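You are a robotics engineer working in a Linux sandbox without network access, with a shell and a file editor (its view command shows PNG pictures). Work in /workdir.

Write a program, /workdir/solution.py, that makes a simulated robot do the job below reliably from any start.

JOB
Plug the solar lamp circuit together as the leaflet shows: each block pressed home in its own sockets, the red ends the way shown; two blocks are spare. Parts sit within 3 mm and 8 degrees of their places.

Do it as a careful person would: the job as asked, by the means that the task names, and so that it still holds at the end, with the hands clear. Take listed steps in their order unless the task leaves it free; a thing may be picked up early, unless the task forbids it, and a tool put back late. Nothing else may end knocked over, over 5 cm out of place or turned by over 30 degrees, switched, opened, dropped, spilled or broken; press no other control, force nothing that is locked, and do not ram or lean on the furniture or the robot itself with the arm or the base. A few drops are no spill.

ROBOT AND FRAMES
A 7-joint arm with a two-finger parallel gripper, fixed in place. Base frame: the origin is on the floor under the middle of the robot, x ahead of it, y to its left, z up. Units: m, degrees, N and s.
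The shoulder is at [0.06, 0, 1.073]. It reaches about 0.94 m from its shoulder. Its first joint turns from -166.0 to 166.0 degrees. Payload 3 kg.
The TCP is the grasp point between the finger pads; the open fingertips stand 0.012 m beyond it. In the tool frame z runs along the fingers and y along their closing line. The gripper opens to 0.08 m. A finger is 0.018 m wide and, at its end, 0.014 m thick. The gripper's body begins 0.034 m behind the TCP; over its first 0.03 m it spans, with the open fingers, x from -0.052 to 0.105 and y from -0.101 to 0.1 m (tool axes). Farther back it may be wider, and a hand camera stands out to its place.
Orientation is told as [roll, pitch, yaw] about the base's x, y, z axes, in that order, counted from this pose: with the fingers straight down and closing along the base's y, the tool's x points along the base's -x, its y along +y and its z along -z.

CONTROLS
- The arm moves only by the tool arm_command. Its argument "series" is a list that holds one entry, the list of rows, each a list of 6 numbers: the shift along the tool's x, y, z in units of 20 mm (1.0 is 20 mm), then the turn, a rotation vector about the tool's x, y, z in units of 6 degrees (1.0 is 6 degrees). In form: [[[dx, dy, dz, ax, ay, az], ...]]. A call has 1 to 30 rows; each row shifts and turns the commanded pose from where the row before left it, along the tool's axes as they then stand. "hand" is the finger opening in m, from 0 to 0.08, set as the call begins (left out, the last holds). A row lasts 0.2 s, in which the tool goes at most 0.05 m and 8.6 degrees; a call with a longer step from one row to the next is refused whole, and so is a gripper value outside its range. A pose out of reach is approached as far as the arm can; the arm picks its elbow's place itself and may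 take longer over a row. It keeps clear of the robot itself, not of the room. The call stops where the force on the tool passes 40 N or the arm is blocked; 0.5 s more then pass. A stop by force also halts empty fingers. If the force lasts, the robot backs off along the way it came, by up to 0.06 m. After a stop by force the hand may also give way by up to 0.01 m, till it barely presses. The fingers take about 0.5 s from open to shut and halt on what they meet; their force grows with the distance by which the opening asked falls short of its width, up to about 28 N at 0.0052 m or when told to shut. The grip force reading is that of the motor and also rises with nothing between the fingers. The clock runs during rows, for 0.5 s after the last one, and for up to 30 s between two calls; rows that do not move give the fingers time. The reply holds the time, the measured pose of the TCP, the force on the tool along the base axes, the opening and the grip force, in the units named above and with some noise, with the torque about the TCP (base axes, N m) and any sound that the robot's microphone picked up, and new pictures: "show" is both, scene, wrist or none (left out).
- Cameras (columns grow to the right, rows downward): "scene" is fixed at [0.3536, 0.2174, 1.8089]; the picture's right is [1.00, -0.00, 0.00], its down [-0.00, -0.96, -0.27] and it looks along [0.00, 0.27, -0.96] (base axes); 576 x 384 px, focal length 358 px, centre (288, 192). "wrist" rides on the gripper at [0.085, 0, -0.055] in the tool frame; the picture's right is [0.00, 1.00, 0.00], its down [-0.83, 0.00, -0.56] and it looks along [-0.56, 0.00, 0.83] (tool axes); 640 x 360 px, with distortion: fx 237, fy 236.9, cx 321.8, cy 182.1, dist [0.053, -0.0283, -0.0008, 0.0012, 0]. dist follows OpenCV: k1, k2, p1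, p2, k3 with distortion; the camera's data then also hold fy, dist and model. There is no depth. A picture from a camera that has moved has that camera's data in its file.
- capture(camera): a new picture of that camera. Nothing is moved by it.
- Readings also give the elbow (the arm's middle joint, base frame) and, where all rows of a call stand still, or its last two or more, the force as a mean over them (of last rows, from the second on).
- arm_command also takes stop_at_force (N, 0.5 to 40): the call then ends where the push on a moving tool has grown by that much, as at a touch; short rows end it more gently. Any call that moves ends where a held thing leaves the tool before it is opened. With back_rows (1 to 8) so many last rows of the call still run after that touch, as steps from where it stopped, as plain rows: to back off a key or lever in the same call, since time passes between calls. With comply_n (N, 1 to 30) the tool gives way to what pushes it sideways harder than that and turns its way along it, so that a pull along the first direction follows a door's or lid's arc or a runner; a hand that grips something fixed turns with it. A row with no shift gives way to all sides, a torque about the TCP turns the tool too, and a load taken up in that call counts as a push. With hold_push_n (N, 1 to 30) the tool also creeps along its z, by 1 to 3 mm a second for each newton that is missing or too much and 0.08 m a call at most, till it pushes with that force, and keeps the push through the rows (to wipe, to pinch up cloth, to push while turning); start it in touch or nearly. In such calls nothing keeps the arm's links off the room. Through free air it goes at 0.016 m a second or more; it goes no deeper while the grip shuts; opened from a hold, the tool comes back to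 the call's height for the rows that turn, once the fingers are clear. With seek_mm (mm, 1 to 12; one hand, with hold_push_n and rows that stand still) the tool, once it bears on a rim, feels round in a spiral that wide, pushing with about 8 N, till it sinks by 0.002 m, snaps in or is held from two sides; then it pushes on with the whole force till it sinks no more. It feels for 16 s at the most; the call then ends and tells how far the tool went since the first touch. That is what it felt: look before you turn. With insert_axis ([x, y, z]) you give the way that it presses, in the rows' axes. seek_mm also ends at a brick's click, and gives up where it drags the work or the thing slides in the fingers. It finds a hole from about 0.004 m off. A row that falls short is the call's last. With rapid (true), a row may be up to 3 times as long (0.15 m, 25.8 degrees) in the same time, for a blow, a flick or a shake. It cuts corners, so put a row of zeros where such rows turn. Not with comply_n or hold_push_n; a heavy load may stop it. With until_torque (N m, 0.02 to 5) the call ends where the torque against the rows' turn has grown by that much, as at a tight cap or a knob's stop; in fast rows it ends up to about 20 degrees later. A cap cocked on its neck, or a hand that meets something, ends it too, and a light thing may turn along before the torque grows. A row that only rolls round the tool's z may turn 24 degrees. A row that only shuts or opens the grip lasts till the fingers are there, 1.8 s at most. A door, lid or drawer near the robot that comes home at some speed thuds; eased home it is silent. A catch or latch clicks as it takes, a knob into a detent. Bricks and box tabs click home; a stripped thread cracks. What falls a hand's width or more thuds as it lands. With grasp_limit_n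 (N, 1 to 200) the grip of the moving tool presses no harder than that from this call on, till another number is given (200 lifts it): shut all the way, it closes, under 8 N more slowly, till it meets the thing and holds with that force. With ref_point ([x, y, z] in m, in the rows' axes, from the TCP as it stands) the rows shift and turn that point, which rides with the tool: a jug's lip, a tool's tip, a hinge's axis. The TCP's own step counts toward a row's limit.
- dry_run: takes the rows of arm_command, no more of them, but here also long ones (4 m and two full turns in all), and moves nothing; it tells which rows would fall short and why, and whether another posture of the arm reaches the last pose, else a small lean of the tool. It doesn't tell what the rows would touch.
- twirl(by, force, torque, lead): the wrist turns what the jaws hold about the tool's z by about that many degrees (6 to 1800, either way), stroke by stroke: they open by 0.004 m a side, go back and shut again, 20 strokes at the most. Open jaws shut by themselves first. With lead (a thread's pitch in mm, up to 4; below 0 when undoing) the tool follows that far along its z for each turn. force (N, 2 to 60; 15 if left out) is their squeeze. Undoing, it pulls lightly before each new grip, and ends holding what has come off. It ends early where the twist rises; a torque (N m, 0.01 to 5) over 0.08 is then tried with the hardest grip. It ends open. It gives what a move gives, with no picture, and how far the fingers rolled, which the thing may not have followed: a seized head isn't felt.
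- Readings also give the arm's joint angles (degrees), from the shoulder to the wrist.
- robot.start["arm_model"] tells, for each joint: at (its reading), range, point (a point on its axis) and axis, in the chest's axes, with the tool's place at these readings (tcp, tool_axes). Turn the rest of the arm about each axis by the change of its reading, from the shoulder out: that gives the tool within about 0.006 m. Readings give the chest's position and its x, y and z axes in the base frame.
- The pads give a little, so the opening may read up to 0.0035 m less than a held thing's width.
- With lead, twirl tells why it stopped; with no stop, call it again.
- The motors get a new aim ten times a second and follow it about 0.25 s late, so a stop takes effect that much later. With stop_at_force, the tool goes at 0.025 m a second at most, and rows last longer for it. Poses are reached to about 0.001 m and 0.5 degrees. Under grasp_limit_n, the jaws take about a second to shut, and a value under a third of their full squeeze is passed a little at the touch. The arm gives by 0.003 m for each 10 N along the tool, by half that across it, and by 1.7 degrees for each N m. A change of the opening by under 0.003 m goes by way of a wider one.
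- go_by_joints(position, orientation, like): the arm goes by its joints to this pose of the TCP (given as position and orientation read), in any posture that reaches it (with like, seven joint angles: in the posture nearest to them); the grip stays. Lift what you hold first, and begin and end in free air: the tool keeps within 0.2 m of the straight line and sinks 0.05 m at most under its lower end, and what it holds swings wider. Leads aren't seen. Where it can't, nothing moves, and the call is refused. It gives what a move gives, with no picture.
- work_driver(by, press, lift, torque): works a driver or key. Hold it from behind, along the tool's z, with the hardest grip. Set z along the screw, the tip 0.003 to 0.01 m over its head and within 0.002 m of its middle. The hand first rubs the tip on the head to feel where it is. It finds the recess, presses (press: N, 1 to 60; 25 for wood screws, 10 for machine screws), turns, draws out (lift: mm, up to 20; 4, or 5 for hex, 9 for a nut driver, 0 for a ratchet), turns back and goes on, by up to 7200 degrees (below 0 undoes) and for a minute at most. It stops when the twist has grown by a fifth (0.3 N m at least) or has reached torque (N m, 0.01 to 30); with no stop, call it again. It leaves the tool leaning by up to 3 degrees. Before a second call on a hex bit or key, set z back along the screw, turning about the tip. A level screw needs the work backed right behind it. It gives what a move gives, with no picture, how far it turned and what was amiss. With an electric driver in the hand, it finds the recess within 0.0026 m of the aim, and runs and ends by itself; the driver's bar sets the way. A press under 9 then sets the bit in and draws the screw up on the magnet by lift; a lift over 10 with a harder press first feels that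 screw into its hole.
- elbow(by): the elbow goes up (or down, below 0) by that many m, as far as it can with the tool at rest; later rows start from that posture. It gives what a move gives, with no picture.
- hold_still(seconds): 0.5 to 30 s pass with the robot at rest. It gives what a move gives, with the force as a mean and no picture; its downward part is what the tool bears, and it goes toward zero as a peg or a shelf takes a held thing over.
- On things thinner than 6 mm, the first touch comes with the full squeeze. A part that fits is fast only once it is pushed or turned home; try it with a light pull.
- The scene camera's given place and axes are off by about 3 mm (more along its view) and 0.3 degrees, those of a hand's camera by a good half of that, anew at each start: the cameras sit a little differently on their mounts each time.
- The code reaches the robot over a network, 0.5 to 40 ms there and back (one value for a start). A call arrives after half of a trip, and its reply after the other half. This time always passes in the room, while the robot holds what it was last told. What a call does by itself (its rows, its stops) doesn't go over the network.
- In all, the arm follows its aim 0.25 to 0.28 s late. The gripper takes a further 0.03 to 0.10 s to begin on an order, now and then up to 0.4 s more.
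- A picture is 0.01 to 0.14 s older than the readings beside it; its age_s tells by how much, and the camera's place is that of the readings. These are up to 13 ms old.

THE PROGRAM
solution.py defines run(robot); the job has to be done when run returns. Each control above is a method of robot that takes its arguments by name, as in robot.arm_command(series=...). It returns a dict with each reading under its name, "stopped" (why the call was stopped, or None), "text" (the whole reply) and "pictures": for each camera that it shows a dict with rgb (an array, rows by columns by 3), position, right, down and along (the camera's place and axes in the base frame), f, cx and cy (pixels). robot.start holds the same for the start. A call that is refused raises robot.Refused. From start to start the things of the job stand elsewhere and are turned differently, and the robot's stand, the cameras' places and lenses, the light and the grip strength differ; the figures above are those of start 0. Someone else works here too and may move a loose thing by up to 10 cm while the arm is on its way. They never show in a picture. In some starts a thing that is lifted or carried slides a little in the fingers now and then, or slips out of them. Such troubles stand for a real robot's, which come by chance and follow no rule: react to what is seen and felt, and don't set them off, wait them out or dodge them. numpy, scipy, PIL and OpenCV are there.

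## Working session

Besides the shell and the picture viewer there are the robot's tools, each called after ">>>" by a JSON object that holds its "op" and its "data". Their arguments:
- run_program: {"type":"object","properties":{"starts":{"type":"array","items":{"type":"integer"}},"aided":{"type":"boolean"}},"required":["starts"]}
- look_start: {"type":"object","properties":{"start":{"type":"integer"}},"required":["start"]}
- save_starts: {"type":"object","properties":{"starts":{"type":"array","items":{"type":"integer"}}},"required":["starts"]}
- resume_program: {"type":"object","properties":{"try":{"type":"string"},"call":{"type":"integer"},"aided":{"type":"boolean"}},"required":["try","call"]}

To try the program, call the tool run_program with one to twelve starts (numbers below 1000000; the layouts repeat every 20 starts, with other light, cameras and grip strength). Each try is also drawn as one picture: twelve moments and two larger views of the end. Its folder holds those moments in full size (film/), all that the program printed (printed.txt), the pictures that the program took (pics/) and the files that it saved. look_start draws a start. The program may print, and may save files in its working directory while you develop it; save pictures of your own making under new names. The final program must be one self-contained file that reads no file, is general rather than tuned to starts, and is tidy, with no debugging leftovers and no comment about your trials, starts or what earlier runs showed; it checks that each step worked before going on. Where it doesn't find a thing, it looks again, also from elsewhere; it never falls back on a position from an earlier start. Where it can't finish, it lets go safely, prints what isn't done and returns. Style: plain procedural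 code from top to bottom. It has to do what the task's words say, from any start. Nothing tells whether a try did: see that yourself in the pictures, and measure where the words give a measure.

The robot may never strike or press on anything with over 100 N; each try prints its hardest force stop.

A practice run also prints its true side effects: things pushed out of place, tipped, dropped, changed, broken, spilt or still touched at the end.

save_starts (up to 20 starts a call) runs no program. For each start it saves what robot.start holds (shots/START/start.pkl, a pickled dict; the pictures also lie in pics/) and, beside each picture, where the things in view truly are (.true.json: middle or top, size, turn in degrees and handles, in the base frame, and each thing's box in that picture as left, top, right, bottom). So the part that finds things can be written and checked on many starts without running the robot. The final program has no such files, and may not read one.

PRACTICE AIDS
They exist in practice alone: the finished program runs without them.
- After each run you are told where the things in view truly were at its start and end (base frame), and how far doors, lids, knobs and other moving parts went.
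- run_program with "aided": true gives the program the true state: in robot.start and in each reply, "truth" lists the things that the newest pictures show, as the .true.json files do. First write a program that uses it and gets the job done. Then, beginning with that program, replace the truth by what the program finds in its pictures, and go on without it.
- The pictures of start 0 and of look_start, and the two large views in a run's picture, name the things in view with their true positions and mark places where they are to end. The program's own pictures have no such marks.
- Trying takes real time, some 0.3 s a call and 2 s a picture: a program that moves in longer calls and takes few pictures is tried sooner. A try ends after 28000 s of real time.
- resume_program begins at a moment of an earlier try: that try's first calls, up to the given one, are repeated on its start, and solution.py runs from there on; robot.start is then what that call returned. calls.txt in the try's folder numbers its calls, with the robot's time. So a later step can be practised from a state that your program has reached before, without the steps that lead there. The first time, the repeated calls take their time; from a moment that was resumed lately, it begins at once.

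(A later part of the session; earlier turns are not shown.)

```bash
cd /workdir/dev; cat c_scene.py d_blocks.py
```

```text
# ---------------------------------------------------------------- colours and scenery

# Beside the panel's grey: log of red over green, log of blue over green, log of brightness; then the spread of each.
COLOURS = {
    "table": (-0.275, -0.11, -0.95, 0.035, 0.022, 0.38), "wood": (0.15, -0.28, -0.5, 0.025, 0.04, 0.4),
    "dim wood": (0.25, -0.42, -1.2, 0.05, 0.1, 0.4), "grey": (0, -0.005, -0.15, 0.02, 0.025, 0.35),
    "dim grey": (0.05, -0.09, -0.8, 0.045, 0.06, 0.33), "ink": (0, 0, -0.9, 0.03, 0.04, 0.45),
    "paper": (0.02, -0.04, -0.1, 0.025, 0.03, 0.38), "metal": (0.03, -0.1, -0.8, 0.11, 0.12, 0.38),
    "black": (0.05, -0.15, -1.8, 0.13, 0.11, 0.21), "lit black": (0, 0.01, -1.48, 0.04, 0.04, 0.22),
    "stripe": (0, -0.01, -0.5, 0.03, 0.04, 0.33), "red": (1.1, -0.19, -1.32, 0.19, 0.15, 0.23),
    "blue": (-0.38, 0.45, -1.18, 0.22, 0.13, 0.22), "navy": (-0.12, 0.23, -1.55, 0.1, 0.11, 0.33),
    "orange": (0.6, -0.83, -1.1, 0.06, 0.22, 0.22), "green": (-0.72, -0.58, -1.25, 0.23, 0.12, 0.22),
    "purple": (0.35, 0.59, -1.1, 0.06, 0.12, 0.22), "yellow": (0.22, -1.27, -0.88, 0.04, 0.24, 0.22),
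    "amber": (0.37, -1.18, -0.9, 0.05, 0.22, 0.22), "white": (0.04, -0.06, -0.45, 0.035, 0.04, 0.2),
    "slate": (-0.01, 0, -0.97, 0.045, 0.04, 0.17), "brown": (0.33, -0.39, -1.54, 0.055, 0.08, 0.2),
    "lit brown": (0.28, -0.2, -1.35, 0.04, 0.05, 0.17), "beige": (0.12, -0.28, -0.72, 0.075, 0.075, 0.23)}
ANY_COLOUR = 0.15

# What each kind of scenery shows, and what share of it may be of any colour.
SCENERY = {
    "room": ({"grey": 0.2, "ink": 0.2, "table": 0.2}, 0.4), "table": ({"table": 1}, 0.03),
    "leaflet": ({"paper": 0.6, "ink": 0.15}, 0.25), "board": ({"wood": 0.8, "dim wood": 0.2}, 0.03),
    "label": ({"green": 0.4, "table": 0.1, "grey": 0.2, "wood": 0.1}, 0.3), "rail": ({"wood": 0.2, "dim wood": 0.8}, 0.05),
    "panel": ({"grey": 0.6, "ink": 0.15, "dim grey": 0.25}, 0.03), "stripe": ({"yellow": 0.7, "grey": 0.2}, 0.1),
    "things": ({"black": 0.3, "lit black": 0.3, "ink": 0.2}, 0.2)}

# Boxes in the bench's frame, which is the panel's as long as that stands in its place on the board.
TABLE = (-0.58, -0.225, -0.06), (0.58, 0.55, TABLE_Z)
BOARD = (-0.37, -0.175, TABLE_Z), (0.37, 0.125, BOARD_Z)
LABEL = (-0.06, -0.172, BOARD_Z), (0.06, -0.154, BOARD_Z)
RAILS = [((min(s * 0.139, s * end), y - 0.011, BOARD_Z), (max(s * 0.139, s * end), y + 0.011, -6 * MM))
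         for s in (-1, 1) for y, end in ((-0.08, 0.365), (0.04, 0.313))]
PANEL = (*-PANEL_HALF, BOARD_Z), (*PANEL_HALF, 0)
STRIPE = (-0.112, -0.08, 0), (0.112, -0.074, 0)
# The leaflet's frame lies in the middle of its lower front edge; its sheet leans back from there.
SHEET, SHEET_LEAN, LEAFLET_DEPTH = ((-0.21, 0, 0), (0.21, 0.297, 0)), 63.2, 0.193


def find_white(views):
    """The colour of the panel, by which all others are judged."""
    spots = place(now.panel, [[x, y, 0] for x in (-0.06, 0, 0.06) for y in (-0.03, 0.03)])
    found = [sample(view.rgb, project(view, spots))[sample(view.free, project(view, spots)) == 1] for view in views]
    return np.median(np.vstack(found), 0).astype(np.float32)


def tones(view):
    logs = np.log(cv2.GaussianBlur(view.rgb.astype(np.float32), (0, 0), 0.6) / now.white + np.float32(0.04))
    return logs @ np.array([[1, 0, 1 / 3], [-1, -1, 1 / 3], [0, 1, 1 / 3]], np.float32)


def likeness(tone, colour):
    """The log of how likely a tone is on a surface of that colour."""
    colour = np.asarray(colour, np.float32)
    off = sum(((tone[..., k] - colour[..., k]) / colour[..., 3 + k]) ** 2 for k in range(3))
    return -4.5 * np.log1p(off / 6) - np.log(14 * colour[..., 3:].prod(-1))


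def sheet_pose(leaflet):
    return leaflet[0], leaflet[1] @ turn(X, SHEET_LEAN)


def scenery():
    """Name, pose and box of all that is not a block, from the farthest to the nearest."""
    return [("table", now.bench, TABLE), ("leaflet", sheet_pose(now.leaflet), SHEET), ("board", now.bench, BOARD),
            ("label", now.bench, LABEL), *[("rail", now.bench, rail) for rail in RAILS],
            ("panel", now.panel, PANEL), ("stripe", now.panel, STRIPE)]


def study(view, holding=False):
    """Adds to a view each pixel's tone, how well the scenery explains it, and how much of an edge it is.
    For a look at a held block, the fingers and the other blocks count as scenery."""
    tone = tones(view)
    zones = np.zeros(view.free.shape, np.uint8)
    for name, pose, box in scenery():
        paint(zones, view, place(pose, corners(*box, 0.03)), list(SCENERY).index(name))
    if holding:
        for points in [place(block.pose, SHAPES[block.kind].tips) for block in now.blocks] + view.fingers:
            paint(zones, view, points, list(SCENERY).index("things"))
        view = SimpleNamespace(**{**vars(view), "free": np.ones_like(view.free)})
    names = sorted({name for shares, _ in SCENERY.values() for name in shares})
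    shares = np.array([[shares.get(name, 0) for name in names] + [rest] for shares, rest in SCENERY.values()], np.float32)
    shares = cv2.blur(shares[zones], (5, 5))
    explained = shares[..., -1] * ANY_COLOUR + sum(shares[..., k] * np.exp(likeness(tone, COLOURS[name])) for k, name in enumerate(names))
    view.tone = np.dstack([tone, np.log(explained)]).astype(np.float32)
    root = np.sqrt(cv2.GaussianBlur(view.rgb.astype(np.float32), (0, 0), 0.7) / now.white)
    slope = np.sqrt(sum(cv2.Sobel(root, -1, k, 1 - k, scale=1 / 8) ** 2 for k in (0, 1)).sum(2))
    view.edge = slope / (cv2.dilate(slope, np.ones((5, 5), np.uint8)) + np.float32(0.03))
    return view


def fit_outline(views, pose, face, box, colours, spread):
    """Shifts and turns a pose on the table till a flat face of one of these colours stands out from the green.
    Gives the pose and a mark from -1 to 1."""
    (left, front, _), (right, back, top) = box
    points, signs = [], []
    for gap in (-0.02, -0.008, -0.003, 0.003, 0.008, 0.02):
        ring = [(x, y) for x in np.linspace(left - gap, right + gap, 30) for y in (front - gap, back + gap)]
        ring += [(x, y) for y in np.linspace(front - gap, back + gap, 20) for x in (left - gap, right + gap)]
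        points += [(x, y, top) for x, y in ring]
        signs += [-np.sign(gap)] * len(ring)
    points = place(face((np.zeros(3), np.eye(3))), points)
    signs = np.array(signs) * (points[:, 2] < 0.08)
    maps = []
    for view in views:
        tone = tones(view)
        own, green = np.max([likeness(tone, COLOURS[name]) for name in colours], 0), likeness(tone, COLOURS["table"])
        maps.append(np.dstack([(np.clip(own + 2, 0, 1) - np.clip(green + 2, 0, 1)) * view.free, view.free]))

    def moved(by, start):
        return nudged(start, by @ np.eye(6)[[0, 1, 5]])

    def sums(by, start):
        world = place(moved(by, start), points[signs != 0])
        seen = sum(sample(image, project(view, world)) for view, image in zip(views, maps))
        return (seen[..., 0] / np.maximum(seen[..., 1], 1)) @ signs[signs != 0], np.minimum(seen[..., 1], 1).sum(-1)

    pose = moved(climb(lambda by: sums(by, pose)[0], np.array(spread), 5, 240), pose)
    pose = moved(climb(lambda by: sums(by, pose)[0], np.array(spread) / 5, 12, 32), pose)
    total, count = sums(np.zeros(3), pose)
    return pose, total / max(count, 100)


def fit_board(views):
    return fit_outline(views, now.panel, lambda pose: pose, BOARD, ("wood", "dim wood"), (0.02, 0.02, 0.05))


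def fit_leaflet(views, near):
    return fit_outline(views, near, sheet_pose, SHEET, ("paper", "ink"), (0.08, 0.04, 0.2))


# ---------------------------------------------------------------- the blocks

# In mm: half the width, the colour, whether the +x end is red, and the colour and box of what sits on top.
KINDS = {
    "link": (7, "black", False, "stripe", (-11, -1.6, 11), (11, 1.6, 11.3)),
    "solar": (9, "blue", True, "navy", (-14, -8, 11), (10, 8, 12)),
    "diode": (9, "orange", True, "black", (-5.5, -2.2, 11), (3.5, 2.2, 15.7)),
    "fuse": (9, "purple", False, "stripe", (-10, -2.2, 11), (10, 2.2, 15.7)),
    "capacitor": (9, "green", True, "navy", (-7.3, -5.3, 11), (3.3, 5.3, 22)),
    "lamp": (9, "white", True, "amber", (-7, -4, 11), (1, 4, 21.5)),
    "resistor": (9, "yellow", False, "beige", (-7, -2.2, 11), (7, 2.2, 15.7)),
    "spare lamp": (9, "slate", True, "green", (-7, -4, 11), (1, 4, 21.5)),
    "spare resistor": (9, "brown", False, "beige", (-7, -2.2, 11), (7, 2.2, 15.7))}
HALF_LENGTH, HALF_HEIGHT, PIN_END = 15 * MM, 11 * MM, 25 * MM

# The ways in which a block can rest: on its pins, on its top, on either side, on either end.
RESTS = np.array([np.eye(3), turn(X, 180), turn(X, 90), turn(X, -90), turn(Y, 90), turn(Y, -90)])


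def make_shape(kind):
    """A block as boxes, with points on their faces and edges. Its frame lies in the middle of its body."""
    half, colour, red_end, top_colour, top_low, top_high = KINDS[kind]
    parts = [(colour, (-15, -half, -11), (10 if red_end else 15, half, 11)), (top_colour, top_low, top_high)]
    parts += [("red", (10, -half, -11), (15, half, 11))] * red_end
    parts += [("metal", (x - 1.7, -1.7, -25), (x + 1.7, 1.7, -11)) for x in (-9.5, 9.5)]
    boxes = np.array([(low, high) for _, low, high in parts]) * MM
    faces, edges = [], []
    for (name, _, _), (low, high) in zip(parts, boxes):
        counts = np.ceil((high - low) / (3 * MM) - 0.01).astype(int)
        steps = (high - low) / counts
        cells = [a + step * (np.arange(count) + 0.5) for a, step, count in zip(low, steps, counts)]
        for k in range(3):
            for side, level in ((-1, low[k]), (1, high[k])):
                look = "stripe" if (kind, name, k) == ("capacitor", "navy", 2) else name
                looks = *COLOURS[look], *COLOURS.get("lit " + look, COLOURS[look])
                faces += [(*point, *np.eye(3)[k] * side, steps.prod() / steps[k], *looks)
                          for point in itertools.product(*cells[:k], [level], *cells[k + 1:])]
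            if name in (colour, "red") and name != top_colour or (name, k) in (("metal", 2), ("stripe", 0)):
                rims = [cells[j] if j == k else (low[j], high[j]) for j in range(3)]
                edges += [(*point, *np.eye(3)[k] * steps[k]) for point in itertools.product(*rims)]
    faces, edges = np.array(faces, np.float32), np.array(edges, np.float32)
    outside = faces[:, None, :3] + faces[:, None, 3:6] * 0.1 * MM
    faces = faces[~((outside > boxes[:, 0]) & (outside < boxes[:, 1])).all(2).any(1)]
    edges = edges[np.unique((edges[:, :3] / MM).round(), axis=0, return_index=True)[1]]
    faces = faces[np.random.default_rng(0).permutation(len(faces))]
    return SimpleNamespace(half=half * MM, polar=red_end, boxes=boxes, faces=faces, edges=edges,
                           tips=np.vstack([corners(*box) for box in boxes]))


SHAPES = {kind: make_shape(kind) for kind in KINDS}


def in_sight(shape, points, camera):
    """Which of a block's points its own boxes don't hide from a camera, given in the block's frame."""
    ray = (camera - points + 1e-9)[:, None]
    near, far = (shape.boxes[:, 0] + 0.1 * MM - points[:, None]) / ray, (shape.boxes[:, 1] - 0.1 * MM - points[:, None]) / ray
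    enter, leave = np.minimum(near, far).max(2), np.maximum(near, far).min(2)
    return ~((leave > enter) & (leave > 0)).any(1)


def unblocked(views, blocks):
    """The views with these blocks left out of account."""
    masked = []
    for view in views:
        free = view.free.copy()
        for block in blocks:
            for box in SHAPES[block.kind].boxes:
                paint(free, view, place(block.pose, corners(*box)), 0)
        masked.append(SimpleNamespace(**{**vars(view), "free": free, "rims": np.dstack([view.edge * free, free])}))
    return masked


def rate(kind, views, poses, rough=False):
    """For each of some similar poses: how much better a block there explains the pixels than the scenery does,
    how well its edges meet edges, and how many pixels tell."""
    shape = SHAPES[kind]
    faces = shape.faces[::4] if rough else shape.faces
    colour, outline, pixel_count = np.zeros((3, len(poses[0])))
    for view in views:
        camera = eye(view)
        source = ((camera[0] - poses[0])[:, None] @ poses[1])[:, 0].astype(np.float32)
        to_picture = (view.lens @ camera[1].T @ poses[1]).transpose(0, 2, 1).astype(np.float32)
        seen = faces[in_sight(shape, faces[:, :3], source[0])]
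        q = (seen[:, :3] - source[:, None]) @ to_picture
        pixels = q[..., :2] / q[..., 2:]
        facing = np.maximum(source @ seen[:, 3:6].T - (seen[:, :3] * seen[:, 3:6]).sum(1), 0)
        area = facing * seen[:, 6] * view.lens[0, 0] ** 2 / q[..., 2] ** 3 * sample(view.free, pixels)
        tone = sample(view.tone, pixels)
        looks = np.where(seen[:, 3:6] @ poses[1][0, 2:].T > 0.7, seen[:, 13:], seen[:, 7:13])
        colour += (area * np.clip(likeness(tone, looks) - tone[..., 3], -5, 3)).sum(1)
        pixel_count += area.sum(1)
        if not rough:
            seen = shape.edges[in_sight(shape, shape.edges[:, :3], source[0])]
            q = (seen[:, :3] - source[:, None]) @ to_picture
            length = np.linalg.norm(np.cross(seen[:, 3:], source[0]), axis=1) * view.lens[0, 0] / (source[0] @ source[0])
            rims = sample(view.rims, q[..., :2] / q[..., 2:])
            outline += (rims[..., 0] - 0.3 * rims[..., 1]) @ length
    return colour, outline, pixel_count


def merit(kind, views, poses):
    colour, outline, _ = rate(kind, views, poses)
    return colour + EDGE_WEIGHT * outline

EDGE_WEIGHT = 6


def one(pose):
    return pose[0][None], pose[1][None]


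def floor_under(points):
    """The height of the table, the board or the panel under each point."""
    height = np.full(np.shape(points)[:-1], now.bench[0][2] + TABLE_Z)
    for pose, (low, high) in ((now.bench, BOARD), (now.panel, PANEL)):
        q = local(pose, points)[..., :2]
        height[((q > low[:2]) & (q < high[:2])).all(-1)] = pose[0][2] + high[2]
    return height


def resting(kind, spot, rot):
    """The pose of a block, turned so, that rests on what is under a spot."""
    depth = -(SHAPES[kind].tips @ np.swapaxes(rot, -1, -2))[..., 2].min(-1)
    return spot * [1, 1, 0] + Z * (floor_under(spot) + depth)[..., None], rot


def tilt_from_rest(rot):
    return np.degrees(np.arccos(min(1, np.abs(rot[2]).max())))


def refine(kind, views, pose, spread=1.0, rounds=14):
    """The pose nearby that fits best, as a block with its merit, its mark from -3 to 3 and its number of pixels."""
    spread = spread * np.array([1.5 * MM] * 3 + [0.08] * 3)
    pose = nudged(pose, climb(lambda by: merit(kind, views, nudged(pose, by)), spread, rounds))
    return judge(kind, views, pose)


def judge(kind, views, pose, resting_only=True):
    colour, outline, pixel_count = (float(value[0]) for value in rate(kind, views, one(pose)))
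    askew = resting_only * np.clip(tilt_from_rest(pose[1]) / 8 - 0.5, 0, 1)
    return SimpleNamespace(kind=kind, pose=pose, merit=colour + EDGE_WEIGHT * outline - 0.2 * askew * pixel_count,
                           mark=colour / (pixel_count + 50), pixels=pixel_count)


def views_on(views, point, most=4):
    """The views that show most of what is at a point."""
    ball = point + corners([-0.012] * 3, [0.012] * 3, 0.012)
    sizes = np.array([sample(view.free, project(view, ball)).mean() / np.sum((eye(view)[0] - point) ** 2) for view in views])
    return [views[k] for k in np.argsort(-sizes)[:most] if sizes[k] > 0.1 * sizes.max()]


def search(kind, views, point):
    """Tries every way in which a block of this kind may rest near a point."""
    views = views_on(views, point)
    if not views:
        return None
    lifts = (0, 7, 14) if floor_under(point) < now.panel[0][2] - 0.01 else (-14, -7, 0, 7)
    shifts = np.array(list(itertools.product((-6, -2, 2, 6), (-6, -2, 2, 6), lifts))) * MM
    tries = []
    for rest in RESTS if SHAPES[kind].polar else RESTS[[0, 1, 2, 4]]:
        found = []
        for rot in turn(Z, np.arange(0, 360, 20)) @ rest:
            spots = resting(kind, point + shifts, rot)[0] + shifts * Z
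            colour = rate(kind, views, (spots, np.tile(rot, (len(spots), 1, 1))), rough=True)[0]
            found.append((colour.max(), spots[colour.argmax()], rot))
        found.sort(key=lambda entry: -entry[0])
        tries += found[:1] + [entry for entry in found if angle_between(entry[2], found[0][2]) > 50][:1]
    tries.sort(key=lambda entry: -entry[0])
    if tries[0][0] <= 0:
        return None
    fits = [refine(kind, views, (spot, rot), 1.3, 6) for colour, spot, rot in tries[:6] if colour > 0.5 * tries[0][0]]
    fits.sort(key=lambda fit: -fit.merit)
    return max((refine(kind, views, fit.pose) for fit in fits[:2]), key=lambda fit: fit.merit)


def sightings(views, middle, half, kinds):
    """Places in a part of the bench where the pictures show a kind's colour, the clearest first: (strength, kind, point)."""
    grid = plane_grid(half, 4 * MM) @ now.bench[1].T + middle
    votes = {kind: [] for kind in kinds}
    layers = [grid * [1, 1, 0] + Z * (floor_under(grid) + height)[..., None] for height in (0.008, 0.017, 0.026)]
    for layer in layers:
        totals, weight = {kind: 0 for kind in kinds}, 2
        for view in views:
            pixels = project(view, layer)
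            share = sample(view.free, pixels) / np.sum((layer - eye(view)[0]) ** 2, -1)
            tone, weight = sample(view.tone, pixels), weight + share
            for kind in kinds:
                body, top = KINDS[kind][1], KINDS[kind][3]
                own = np.maximum(likeness(tone, COLOURS[top]) - 1.5, likeness(tone, COLOURS[body]))
                own = np.maximum(own, likeness(tone, COLOURS.get("lit " + body, COLOURS[body])))
                totals[kind] = totals[kind] + share * np.clip(own - tone[..., 3], -1, 3)
        for kind in kinds:
            votes[kind].append(cv2.GaussianBlur(totals[kind] / weight, (0, 0), 1.5))
    found = []
    for kind in kinds:
        best = np.max(votes[kind], 0)
        for row, col in np.argwhere((best == cv2.dilate(best, np.ones((7, 7), np.uint8))) & (best > 0.3)):
            found.append((best[row, col], kind, layers[np.argmax(votes[kind], 0)[row, col]][row, col]))
    return sorted(found, key=lambda entry: -entry[0])
```

```bash
cd /workdir/dev; cat e_room.py f_look.py
```

```text
# ---------------------------------------------------------------- room to move

CELL, MAP_CELLS = 1.5 * MM, 1100
CLEARANCE = 2.5 * MM
# Above this height over the panel no block can be in the way.
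FREE_AIR = 0.045

# The gripper's body, the camera and the last link, in mm in the tool's frame, each a little too large.
HAND = np.vstack([corners(np.array(low) * MM, np.array(high) * MM, step * MM) for low, high, step in (
    ((-25, -105, -50), (25, 105, -31.5), 9), ((-35, -105, -103), (35, 105, -47), 14),
    ((-54, -23, -85), (-30, 23, -43), 9), ((25, -23, -85), (97, 23, -46), 9), ((97, -23, -90), (108, 23, -59), 9),
    ((-50, -50, -150), (50, 50, -100), 25), ((-80, -80, -260), (80, 80, -150), 32))]).astype(np.float32)


def hand_points(width, opening):
    """Points on the hand, with the room that the fingers sweep between two openings."""
    boxes = zip(finger_boxes(width), finger_boxes(opening))
    fingers = [corners(np.min([*shut, *wide], 0), np.max([*shut, *wide], 0), 6 * MM) for shut, wide in boxes]
    return np.vstack([*fingers, HAND]).astype(np.float32)


def cells(points):
    return (points[..., :2] - now.bench[0][:2].astype(np.float32)) / np.float32(CELL) + MAP_CELLS // 2


def height_map(without=(), leaflet_margin=0.006):
    """The heights of all that stands about, seen from above and widened by the clearance."""
    solids = [place(pose, corners(*box)) for name, pose, box in scenery() if name != "leaflet"]
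    solids += [place(block.pose, corners(*box)) for block in now.blocks for box in SHAPES[block.kind].boxes
               if not any(block is other for other in without)]
    side, run = SHEET[1][0] + leaflet_margin + now.leaflet_doubt, 1 / np.tan(np.radians(SHEET_LEAN))
    solids += [place(now.leaflet, corners((-side, (top - 0.005) * run - leaflet_margin, 0), (side, LEAFLET_DEPTH + 0.1, top)))
               for top in np.arange(0.005, 0.275 + leaflet_margin, 0.005)]
    solids.append(now.shoulder + turn(Z, np.arange(0, 360, 20)) @ [0.14, 0, 0.15])
    heights = np.zeros((MAP_CELLS, MAP_CELLS), np.float32)
    for points in sorted(solids, key=lambda points: points[:, 2].max()):
        cv2.fillConvexPoly(heights, cv2.convexHull((cells(points) * 16).round().astype(np.int32)), float(points[:, 2].max()), shift=4)
    return cv2.dilate(heights, cv2.getStructuringElement(cv2.MORPH_ELLIPSE, (3, 3)))


def above(heights, points):
    col, row = np.moveaxis(np.clip(cells(points) + 0.5, 0, MAP_CELLS - 1).astype(int), -1, 0)
    return points[..., 2] - heights[row, col]


def is_clear(heights, poses, points):
    """For each tool pose, whether these points of the hand stay clear of the map."""
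    clear = np.ones(len(poses[0]), bool)
    for part in np.array_split(points, 1 + len(points) // 200):
        some = poses[0][clear].astype(np.float32), poses[1][clear].astype(np.float32)
        clear[clear] = above(heights, place(some, part)).min(1) > CLEARANCE
    return clear


def ease(heights, poses):
    """For each tool pose, the degrees left to a joint's limit; below 0 out of reach or with the forearm in the way."""
    if not len(poses[0]):
        return np.zeros(0)
    spare, joints = reach(poses)
    forearm = joints[:, 4, None] + np.linspace(0, 1, 6)[:, None] * (joints[:, 3] - joints[:, 4])[:, None]
    skin = forearm[:, :, None] + 0.07 * np.array([X, -X, Y, -Y, -Z, *(turn(Z, np.arange(45, 360, 90)) @ (X - Z) * 0.71)])
    own = np.linalg.norm((skin - now.shoulder)[..., :2], axis=-1) < 0.16
    return np.where(((above(heights, skin) > 0) | own).all((1, 2)), spare, -1)


def take(poses, which):
    return poses[0][which], poses[1][which]


def stack(way):
    return np.array([pose[0] for pose in way]), np.array([pose[1] for pose in way])


def carried():
    """Points on the hand as it is now and on what it holds."""
    points = hand_points(now.reply["gripper_width"], now.reply["gripper_width"])
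    return np.vstack([points, place(now.held.pose, SHAPES[now.held.kind].tips)]) if now.held else points


def in_free_air(poses, points):
    """The poses, raised as far as it takes for these points to pass over any block."""
    lowest = poses[0][..., 2] + (poses[1][..., 2, :] @ points.T).min(-1)
    return poses[0] + Z * np.maximum(0, now.bench[0][2] + FREE_AIR - lowest)[..., None], poses[1]


# ---------------------------------------------------------------- moving

class Setback(Exception):
    """A step went otherwise than planned."""


def send(way, **options):
    """Runs the tool from where it is through these poses and lets it settle. Tells whether it got through."""
    way, start = list(way) + [way[-1]] * 2, tool_pose()
    while way:
        part, way = way[:30], way[30:]
        asked = {name: value for name, value in options.items() if name != "show" or not way}
        now.reply = now.robot.arm_command(series=[rows_for(start, part)], **asked)
        now.snapped = now.snapped or "snap" in str(now.reply.get("heard"))
        if now.reply["stopped"]:
            trace("stopped", now.reply["stopped"], now.reply["contact_force"])
            return False
        start = part[-1]
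    return True


def wait(rows=1, **options):
    send([tool_pose()] * rows, **options)


def slide(pose, step=0.035, **options):
    return send(line(tool_pose(), pose, step), **options)


def arrive(pose, within, step=0.035, **options):
    """Goes straight to a pose and takes out what is left over."""
    for _ in range(3):
        if np.linalg.norm(tool_pose()[0] - pose[0]) < within and angle_between(tool_pose()[1], pose[1]) < within * 1000:
            return
        if not slide(pose, step, **options):
            raise Setback("the arm was stopped")
    trace("left over", (tool_pose()[0] - pose[0]) * 1000, angle_between(tool_pose()[1], pose[1]))
    if np.linalg.norm(tool_pose()[0] - pose[0]) > within + 1.5 * MM or angle_between(tool_pose()[1], pose[1]) > 3:
        raise Setback("the arm didn't get there")


def would_reach(way):
    some = [way[k] for k in np.unique(np.linspace(0, len(way) - 1, 30).round().astype(int))]
    try:
        reply = now.robot.dry_run(series=[rows_for(tool_pose(), some)])
    except now.robot.Refused:
        return False
    trace("dry", reply["text"][:160]) if reply.get("would fall short") else None
    return not reply.get("would fall short")


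def at_home(pose):
    """Upright over the near side of the panel, with the same spin."""
    spot = now.shoulder + turn(Z, heading(pose[0] - now.shoulder)) @ [0.46, 0, 0]
    return np.array([*spot[:2], now.bench[0][2] + 0.13]), turn(Z, lean_and_spin(pose)[1]) @ FINGERS_DOWN


def route(goal, then=()):
    """A way through free air to a pose from which the arm also reaches the poses that follow, or None."""
    points = carried()
    start = in_free_air(tool_pose(), points)
    for stops, margin in (([], 0.03), ([at_home(start)], 0.03), ([at_home(start), at_home(goal)], 0.003)):
        stops = [start, *stops, goal]
        way = [in_free_air(pose, points) for a, b in zip(stops, stops[1:]) for pose in line(a, b, 0.034)]
        heights = height_map(leaflet_margin=margin)
        if is_clear(heights, stack(way), points).all() and ease(heights, stack(way)).min() >= 0 and would_reach(way + list(then)):
            return way
    return None


def rise():
    """Lifts the hand straight into free air."""
    pose = in_free_air(tool_pose(), carried())
    if pose[0][2] > tool_pose()[0][2] + 3 * MM and not slide(pose, 0.02):
        raise Setback("the lift was stopped")


def travel(goal, then=(), **options):
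    """Goes through free air to a pose; False, with the hand only lifted, if there is no way."""
    rise()
    if abs(now.reply["joint angles"][2]) > 20:
        now.reply = now.robot.elbow(by=0.2)
    way = route(goal, then)
    if way is None:
        trace("no route", local(now.bench, goal[0]))
        return False
    if not send(line(tool_pose(), way[0])[:-1] + way, **options):
        raise Setback("the arm was stopped on its way")
    return True


def look():
    """A picture from where the hand is."""
    if "wrist" not in now.reply["pictures"]:
        wait(show="wrist")
    return make_view(now.reply)


# ---------------------------------------------------------------- looking round

NUMBER_OF = {kind: 6 if kind == "link" else 1 for kind in KINDS}
GOOD_MARK = 0.7


def aimed(target, distance, yaw, dip):
    """The tool pose from which the camera looks at a point, down by an angle and back toward the hand."""
    rot = turn(Z, yaw) @ turn(Y, dip - CAMERA_DIP) @ FINGERS_DOWN
    return target - rot @ (CAMERA_ALONG * distance + CAMERA_AT), rot


def view_from(poses):
    """A picture from the first of these poses that the hand can get to, as a list of one or none."""
    heights = height_map()
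    for pose in poses:
        pose = in_free_air(pose, carried())
        if ease(heights, one(pose))[0] > 5 and is_clear(heights, one(pose), carried())[0] and travel(pose, show="wrist"):
            return [look()]
    return []


def find_panel():
    """Looks down from high up, first toward the wood that the fixed camera shows, till the panel is in view."""
    scene = make_view(now.robot.start, "scene")
    ray = find_wood(scene)
    first = 30 if ray is None else heading(scene.given[0] + ray * (now.shoulder[2] - 0.29 - scene.given[0][2]) / ray[2] - now.shoulder)
    slide((np.array([*tool_pose()[0][:2], now.shoulder[2] + 0.03]), tool_pose()[1]))
    for swing, radius in ((0, 0.45), (0, 0.55), (25, 0.5), (-25, 0.5), (-55, 0.5), (55, 0.5)):
        facing = turn(Z, first + swing)
        slide((now.shoulder + facing @ [radius, 0, 0], facing @ turn(Y, 10) @ FINGERS_DOWN), show="wrist")
        view = look()
        panel = match_panel(view, now.shoulder + facing @ [0.58, 0, -0.29])
        panel = panel and fit_panel([view], panel, 6 * MM, with_mount=True)
        now.mount = np.zeros(6)
        if panel:
            now.panel = now.bench = panel
            return view
    raise Setback("the panel isn't to be seen")


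def survey_views(shift=0.0):
    """Pictures of the whole bench, in two rows."""
    yaw, views = heading(now.bench[1][:, 1]), []
    for u, v in ((-0.33, -0.11), (-0.12, -0.11), (0.12, -0.11), (0.33, -0.11), (0.33, 0.12), (0.12, 0.12), (-0.12, 0.12), (-0.33, 0.12)):
        target = place(now.bench, [u + shift, v - abs(shift) / 2, TABLE_Z])
        views += view_from([aimed(target, distance, yaw + spin, dip) for spin in (shift * 500, 0, 40, -40)
                            for dip, distance in ((75, 0.27), (65, 0.28), (56, 0.29), (48, 0.3), (40, 0.33))])
    return views


def get_bearings():
    """Finds the panel, the camera's error, the board, the leaflet and the blocks."""
    views = [find_panel()]
    now.leaflet, now.leaflet_doubt = join(now.bench, (np.array([0, 0.14, TABLE_Z]), np.eye(3))), 0.15
    yaw = heading(now.panel[1][:, 1])
    for distance, spin, dip in ((0.2, 0, 75), (0.17, -60, 56), (0.17, 0, 56), (0.17, 75, 56), (0.18, 140, 56)):
        views += view_from([aimed(now.panel[0], distance, yaw + spin, dip + lean) for lean in (0, -12, 12)])
    for within in (7 * MM, 3 * MM):
        now.panel = now.bench = fit_panel(views, now.panel, within, with_mount=True) or now.panel
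    wide = survey_views()
    for within in (4 * MM, 2 * MM):
        panel = fit_panel(views + wide, now.panel, within, with_mount=True)
        now.panel = panel or now.panel
    if panel is None:
        raise Setback("the pictures of the panel don't agree")
    now.white = find_white(views + wide)
    now.bench, mark = fit_board(wide)
    trace("board", local(now.panel, now.bench[0]), mark)
    locate_leaflet(wide + views[:1])
    keep("survey", wide + views)
    scan(wide + views, now.bench[0], (0.56, 0.3))


def locate_leaflet(views):
    pose, mark = fit_leaflet(views, join(now.bench, (np.array([0, 0.2, TABLE_Z]), np.eye(3))))
    trace("leaflet", local(now.bench, pose[0]), mark)
    if mark > 0.6:
        now.leaflet, now.leaflet_doubt = pose, 0


def settled(block, views):
    """The block laid flat on what is under it, if the pictures allow that."""
    rot = block.pose[1]
    up = np.argmax(np.abs(rot[2]))
    level = Rotation.align_vectors([Z], [rot[:, up] * np.sign(rot[2, up])])[0].as_matrix() @ rot
    pose = resting(block.kind, block.pose[0], level)
    if tilt_from_rest(rot) > 12 or abs(pose[0][2] - block.pose[0][2]) > 3 * MM:
        return block
    flat = refine(block.kind, views, pose, np.array([1, 1, 0, 0, 0, 1]), 9)
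    return flat if flat.merit > block.merit - 0.3 * block.pixels else block


def others(*blocks):
    return [block for block in now.blocks if not any(block is left_out for left_out in blocks)]


def missing_kinds():
    return [kind for kind, number in NUMBER_OF.items() if sum(block.kind == kind for block in now.blocks) < number]


def scan(views, middle, half):
    """Renews what is known of the loose blocks in a part of the bench: drops those that are gone, adds those missing."""
    if not views:
        return
    views = [view if hasattr(view, "tone") else study(view) for view in views]
    for block in list(now.blocks):
        near = (np.abs(local((middle, now.bench[1]), block.pose[0])[:2]) < half).all()
        if near and not any(block is seated for seated in now.seated):
            clear = unblocked(views_on(views, block.pose[0]), others(block))
            fit = refine(block.kind, clear, block.pose, 1, 10)
            if fit.pixels > 500 and fit.mark < GOOD_MARK:
                trace("gone", block.kind, local(now.bench, block.pose[0]), fit.mark, fit.pixels)
                now.blocks = others(block)
            elif fit.pixels > block.pixels:
                vars(block).update(vars(settled(fit, clear)))
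    clear = unblocked(views, now.blocks)
    for strength, kind, point in sightings(clear, middle, half, missing_kinds())[:40]:
        if kind in missing_kinds() and all(np.linalg.norm(block.pose[0] - point) > 0.017 for block in now.blocks):
            fit = search(kind, clear, point)
            trace("sighted", kind, strength, local(now.bench, point), fit and (round(fit.mark, 2), round(fit.pixels)))
            if fit and fit.mark > GOOD_MARK:
                now.blocks.append(settled(fit, views_on(clear, point)))
                clear = unblocked(clear, now.blocks[-1:])


def survey():
    """Looks over the whole bench anew, each time from other places."""
    now.surveys += 1
    views = survey_views(0.05 * (-1) ** now.surveys * (1 + now.surveys % 3) / 2)
    follow_panel(views)
    locate_leaflet(views)
    now.blocks = list(now.seated)
    scan(views, now.bench[0], (0.56, 0.3))


def close_views(target, count):
    """Pictures of a spot from nearby, from sides as unlike as the arm can get."""
    heights, number = height_map(leaflet_margin=0.02), 700
    draw = now.random.uniform
    leans = turn(Z, draw(0, 360, number)) @ X * draw(0, 45, (number, 1))
    rot = Rotation.from_rotvec(leans, degrees=True).as_matrix() @ turn(Z, draw(0, 360, number)) @ FINGERS_DOWN
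    rays = turn(Y, draw(-4, 20, number)) @ CAMERA_ALONG + Y * draw(-0.3, 0.3, (number, 1))
    rays = rays / np.linalg.norm(rays, axis=1, keepdims=True) * draw(0.15, 0.25, (number, 1))
    poses = in_free_air((target - (rot @ (rays + CAMERA_AT)[..., None])[..., 0], rot), carried())
    poses = take(poses, is_clear(heights, poses, carried()))
    poses = take(poses, ease(heights, poses) > 8)
    sight = poses[0] + poses[1] @ CAMERA_AT - target
    distance = np.linalg.norm(sight, axis=1)
    sight /= distance[:, None]
    hidden = (above(heights, target + sight[:, None] * np.arange(0.028, 0.12, 0.005)[:, None]) < 6 * MM).any(1)
    worth = -5 * distance - hidden - 2 * np.abs(sight[:, 2] - 0.75)
    views, seen = [], []
    for _ in range(count + 4):
        if len(views) == count or not len(worth):
            break
        unlike = np.min([np.linalg.norm(sight - old, axis=1) for old in seen], 0) if seen else 0
        spin = np.abs(lean_and_spin(poses)[1] - lean_and_spin(tool_pose())[1])
        best = np.argmax(worth + np.minimum(unlike, 1) - spin / 600)
        worth[best] -= 9
        if travel(take(poses, best), hand=WIDE_OPEN, show="wrist"):
            views.append(study(look()))
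            seen.append(sight[best])
    return views


def inspect(kind, point):
    """Looks closely round a point and gives the loose block of this kind that lies there."""
    views = close_views(point, 3)
    if not views:
        raise Setback(f"the camera can't get near the {kind} block")
    keep("inspect", views, kind, point)
    now.blocks = others(*[block for block in loose(kind) if np.linalg.norm(block.pose[0] - point) < 0.012])
    scan(views, point, (0.13, 0.13))
    block = min(loose(kind), key=lambda block: np.linalg.norm(block.pose[0] - point), default=None)
    if block is None or np.linalg.norm(block.pose[0] - point) > 0.04:
        raise Setback(f"the {kind} block isn't where it was")
    trace("inspected", kind, block.mark, local(now.bench, block.pose[0]), block.pose[1][2], heading(block.pose[1][:, 0]))
    return block


def loose(kind):
    return [block for block in others(*now.seated) if block.kind == kind]


def follow_panel(views):
    """Measures the panel again, as it is not fixed, and moves the blocks in it along."""
    covers = [place(block.pose, SHAPES[block.kind].tips) for block in now.blocks]
    if now.held:
        covers.append(place(join(views[0].tool, now.held.pose), SHAPES[now.held.kind].tips))
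    panel = fit_panel(views, now.panel, 4 * MM, covers)
    if panel is None:
        raise Setback("the panel has moved")
    for block in now.seated:
        block.pose = join(panel, join(inverse(now.panel), block.pose))
    now.panel = panel
```

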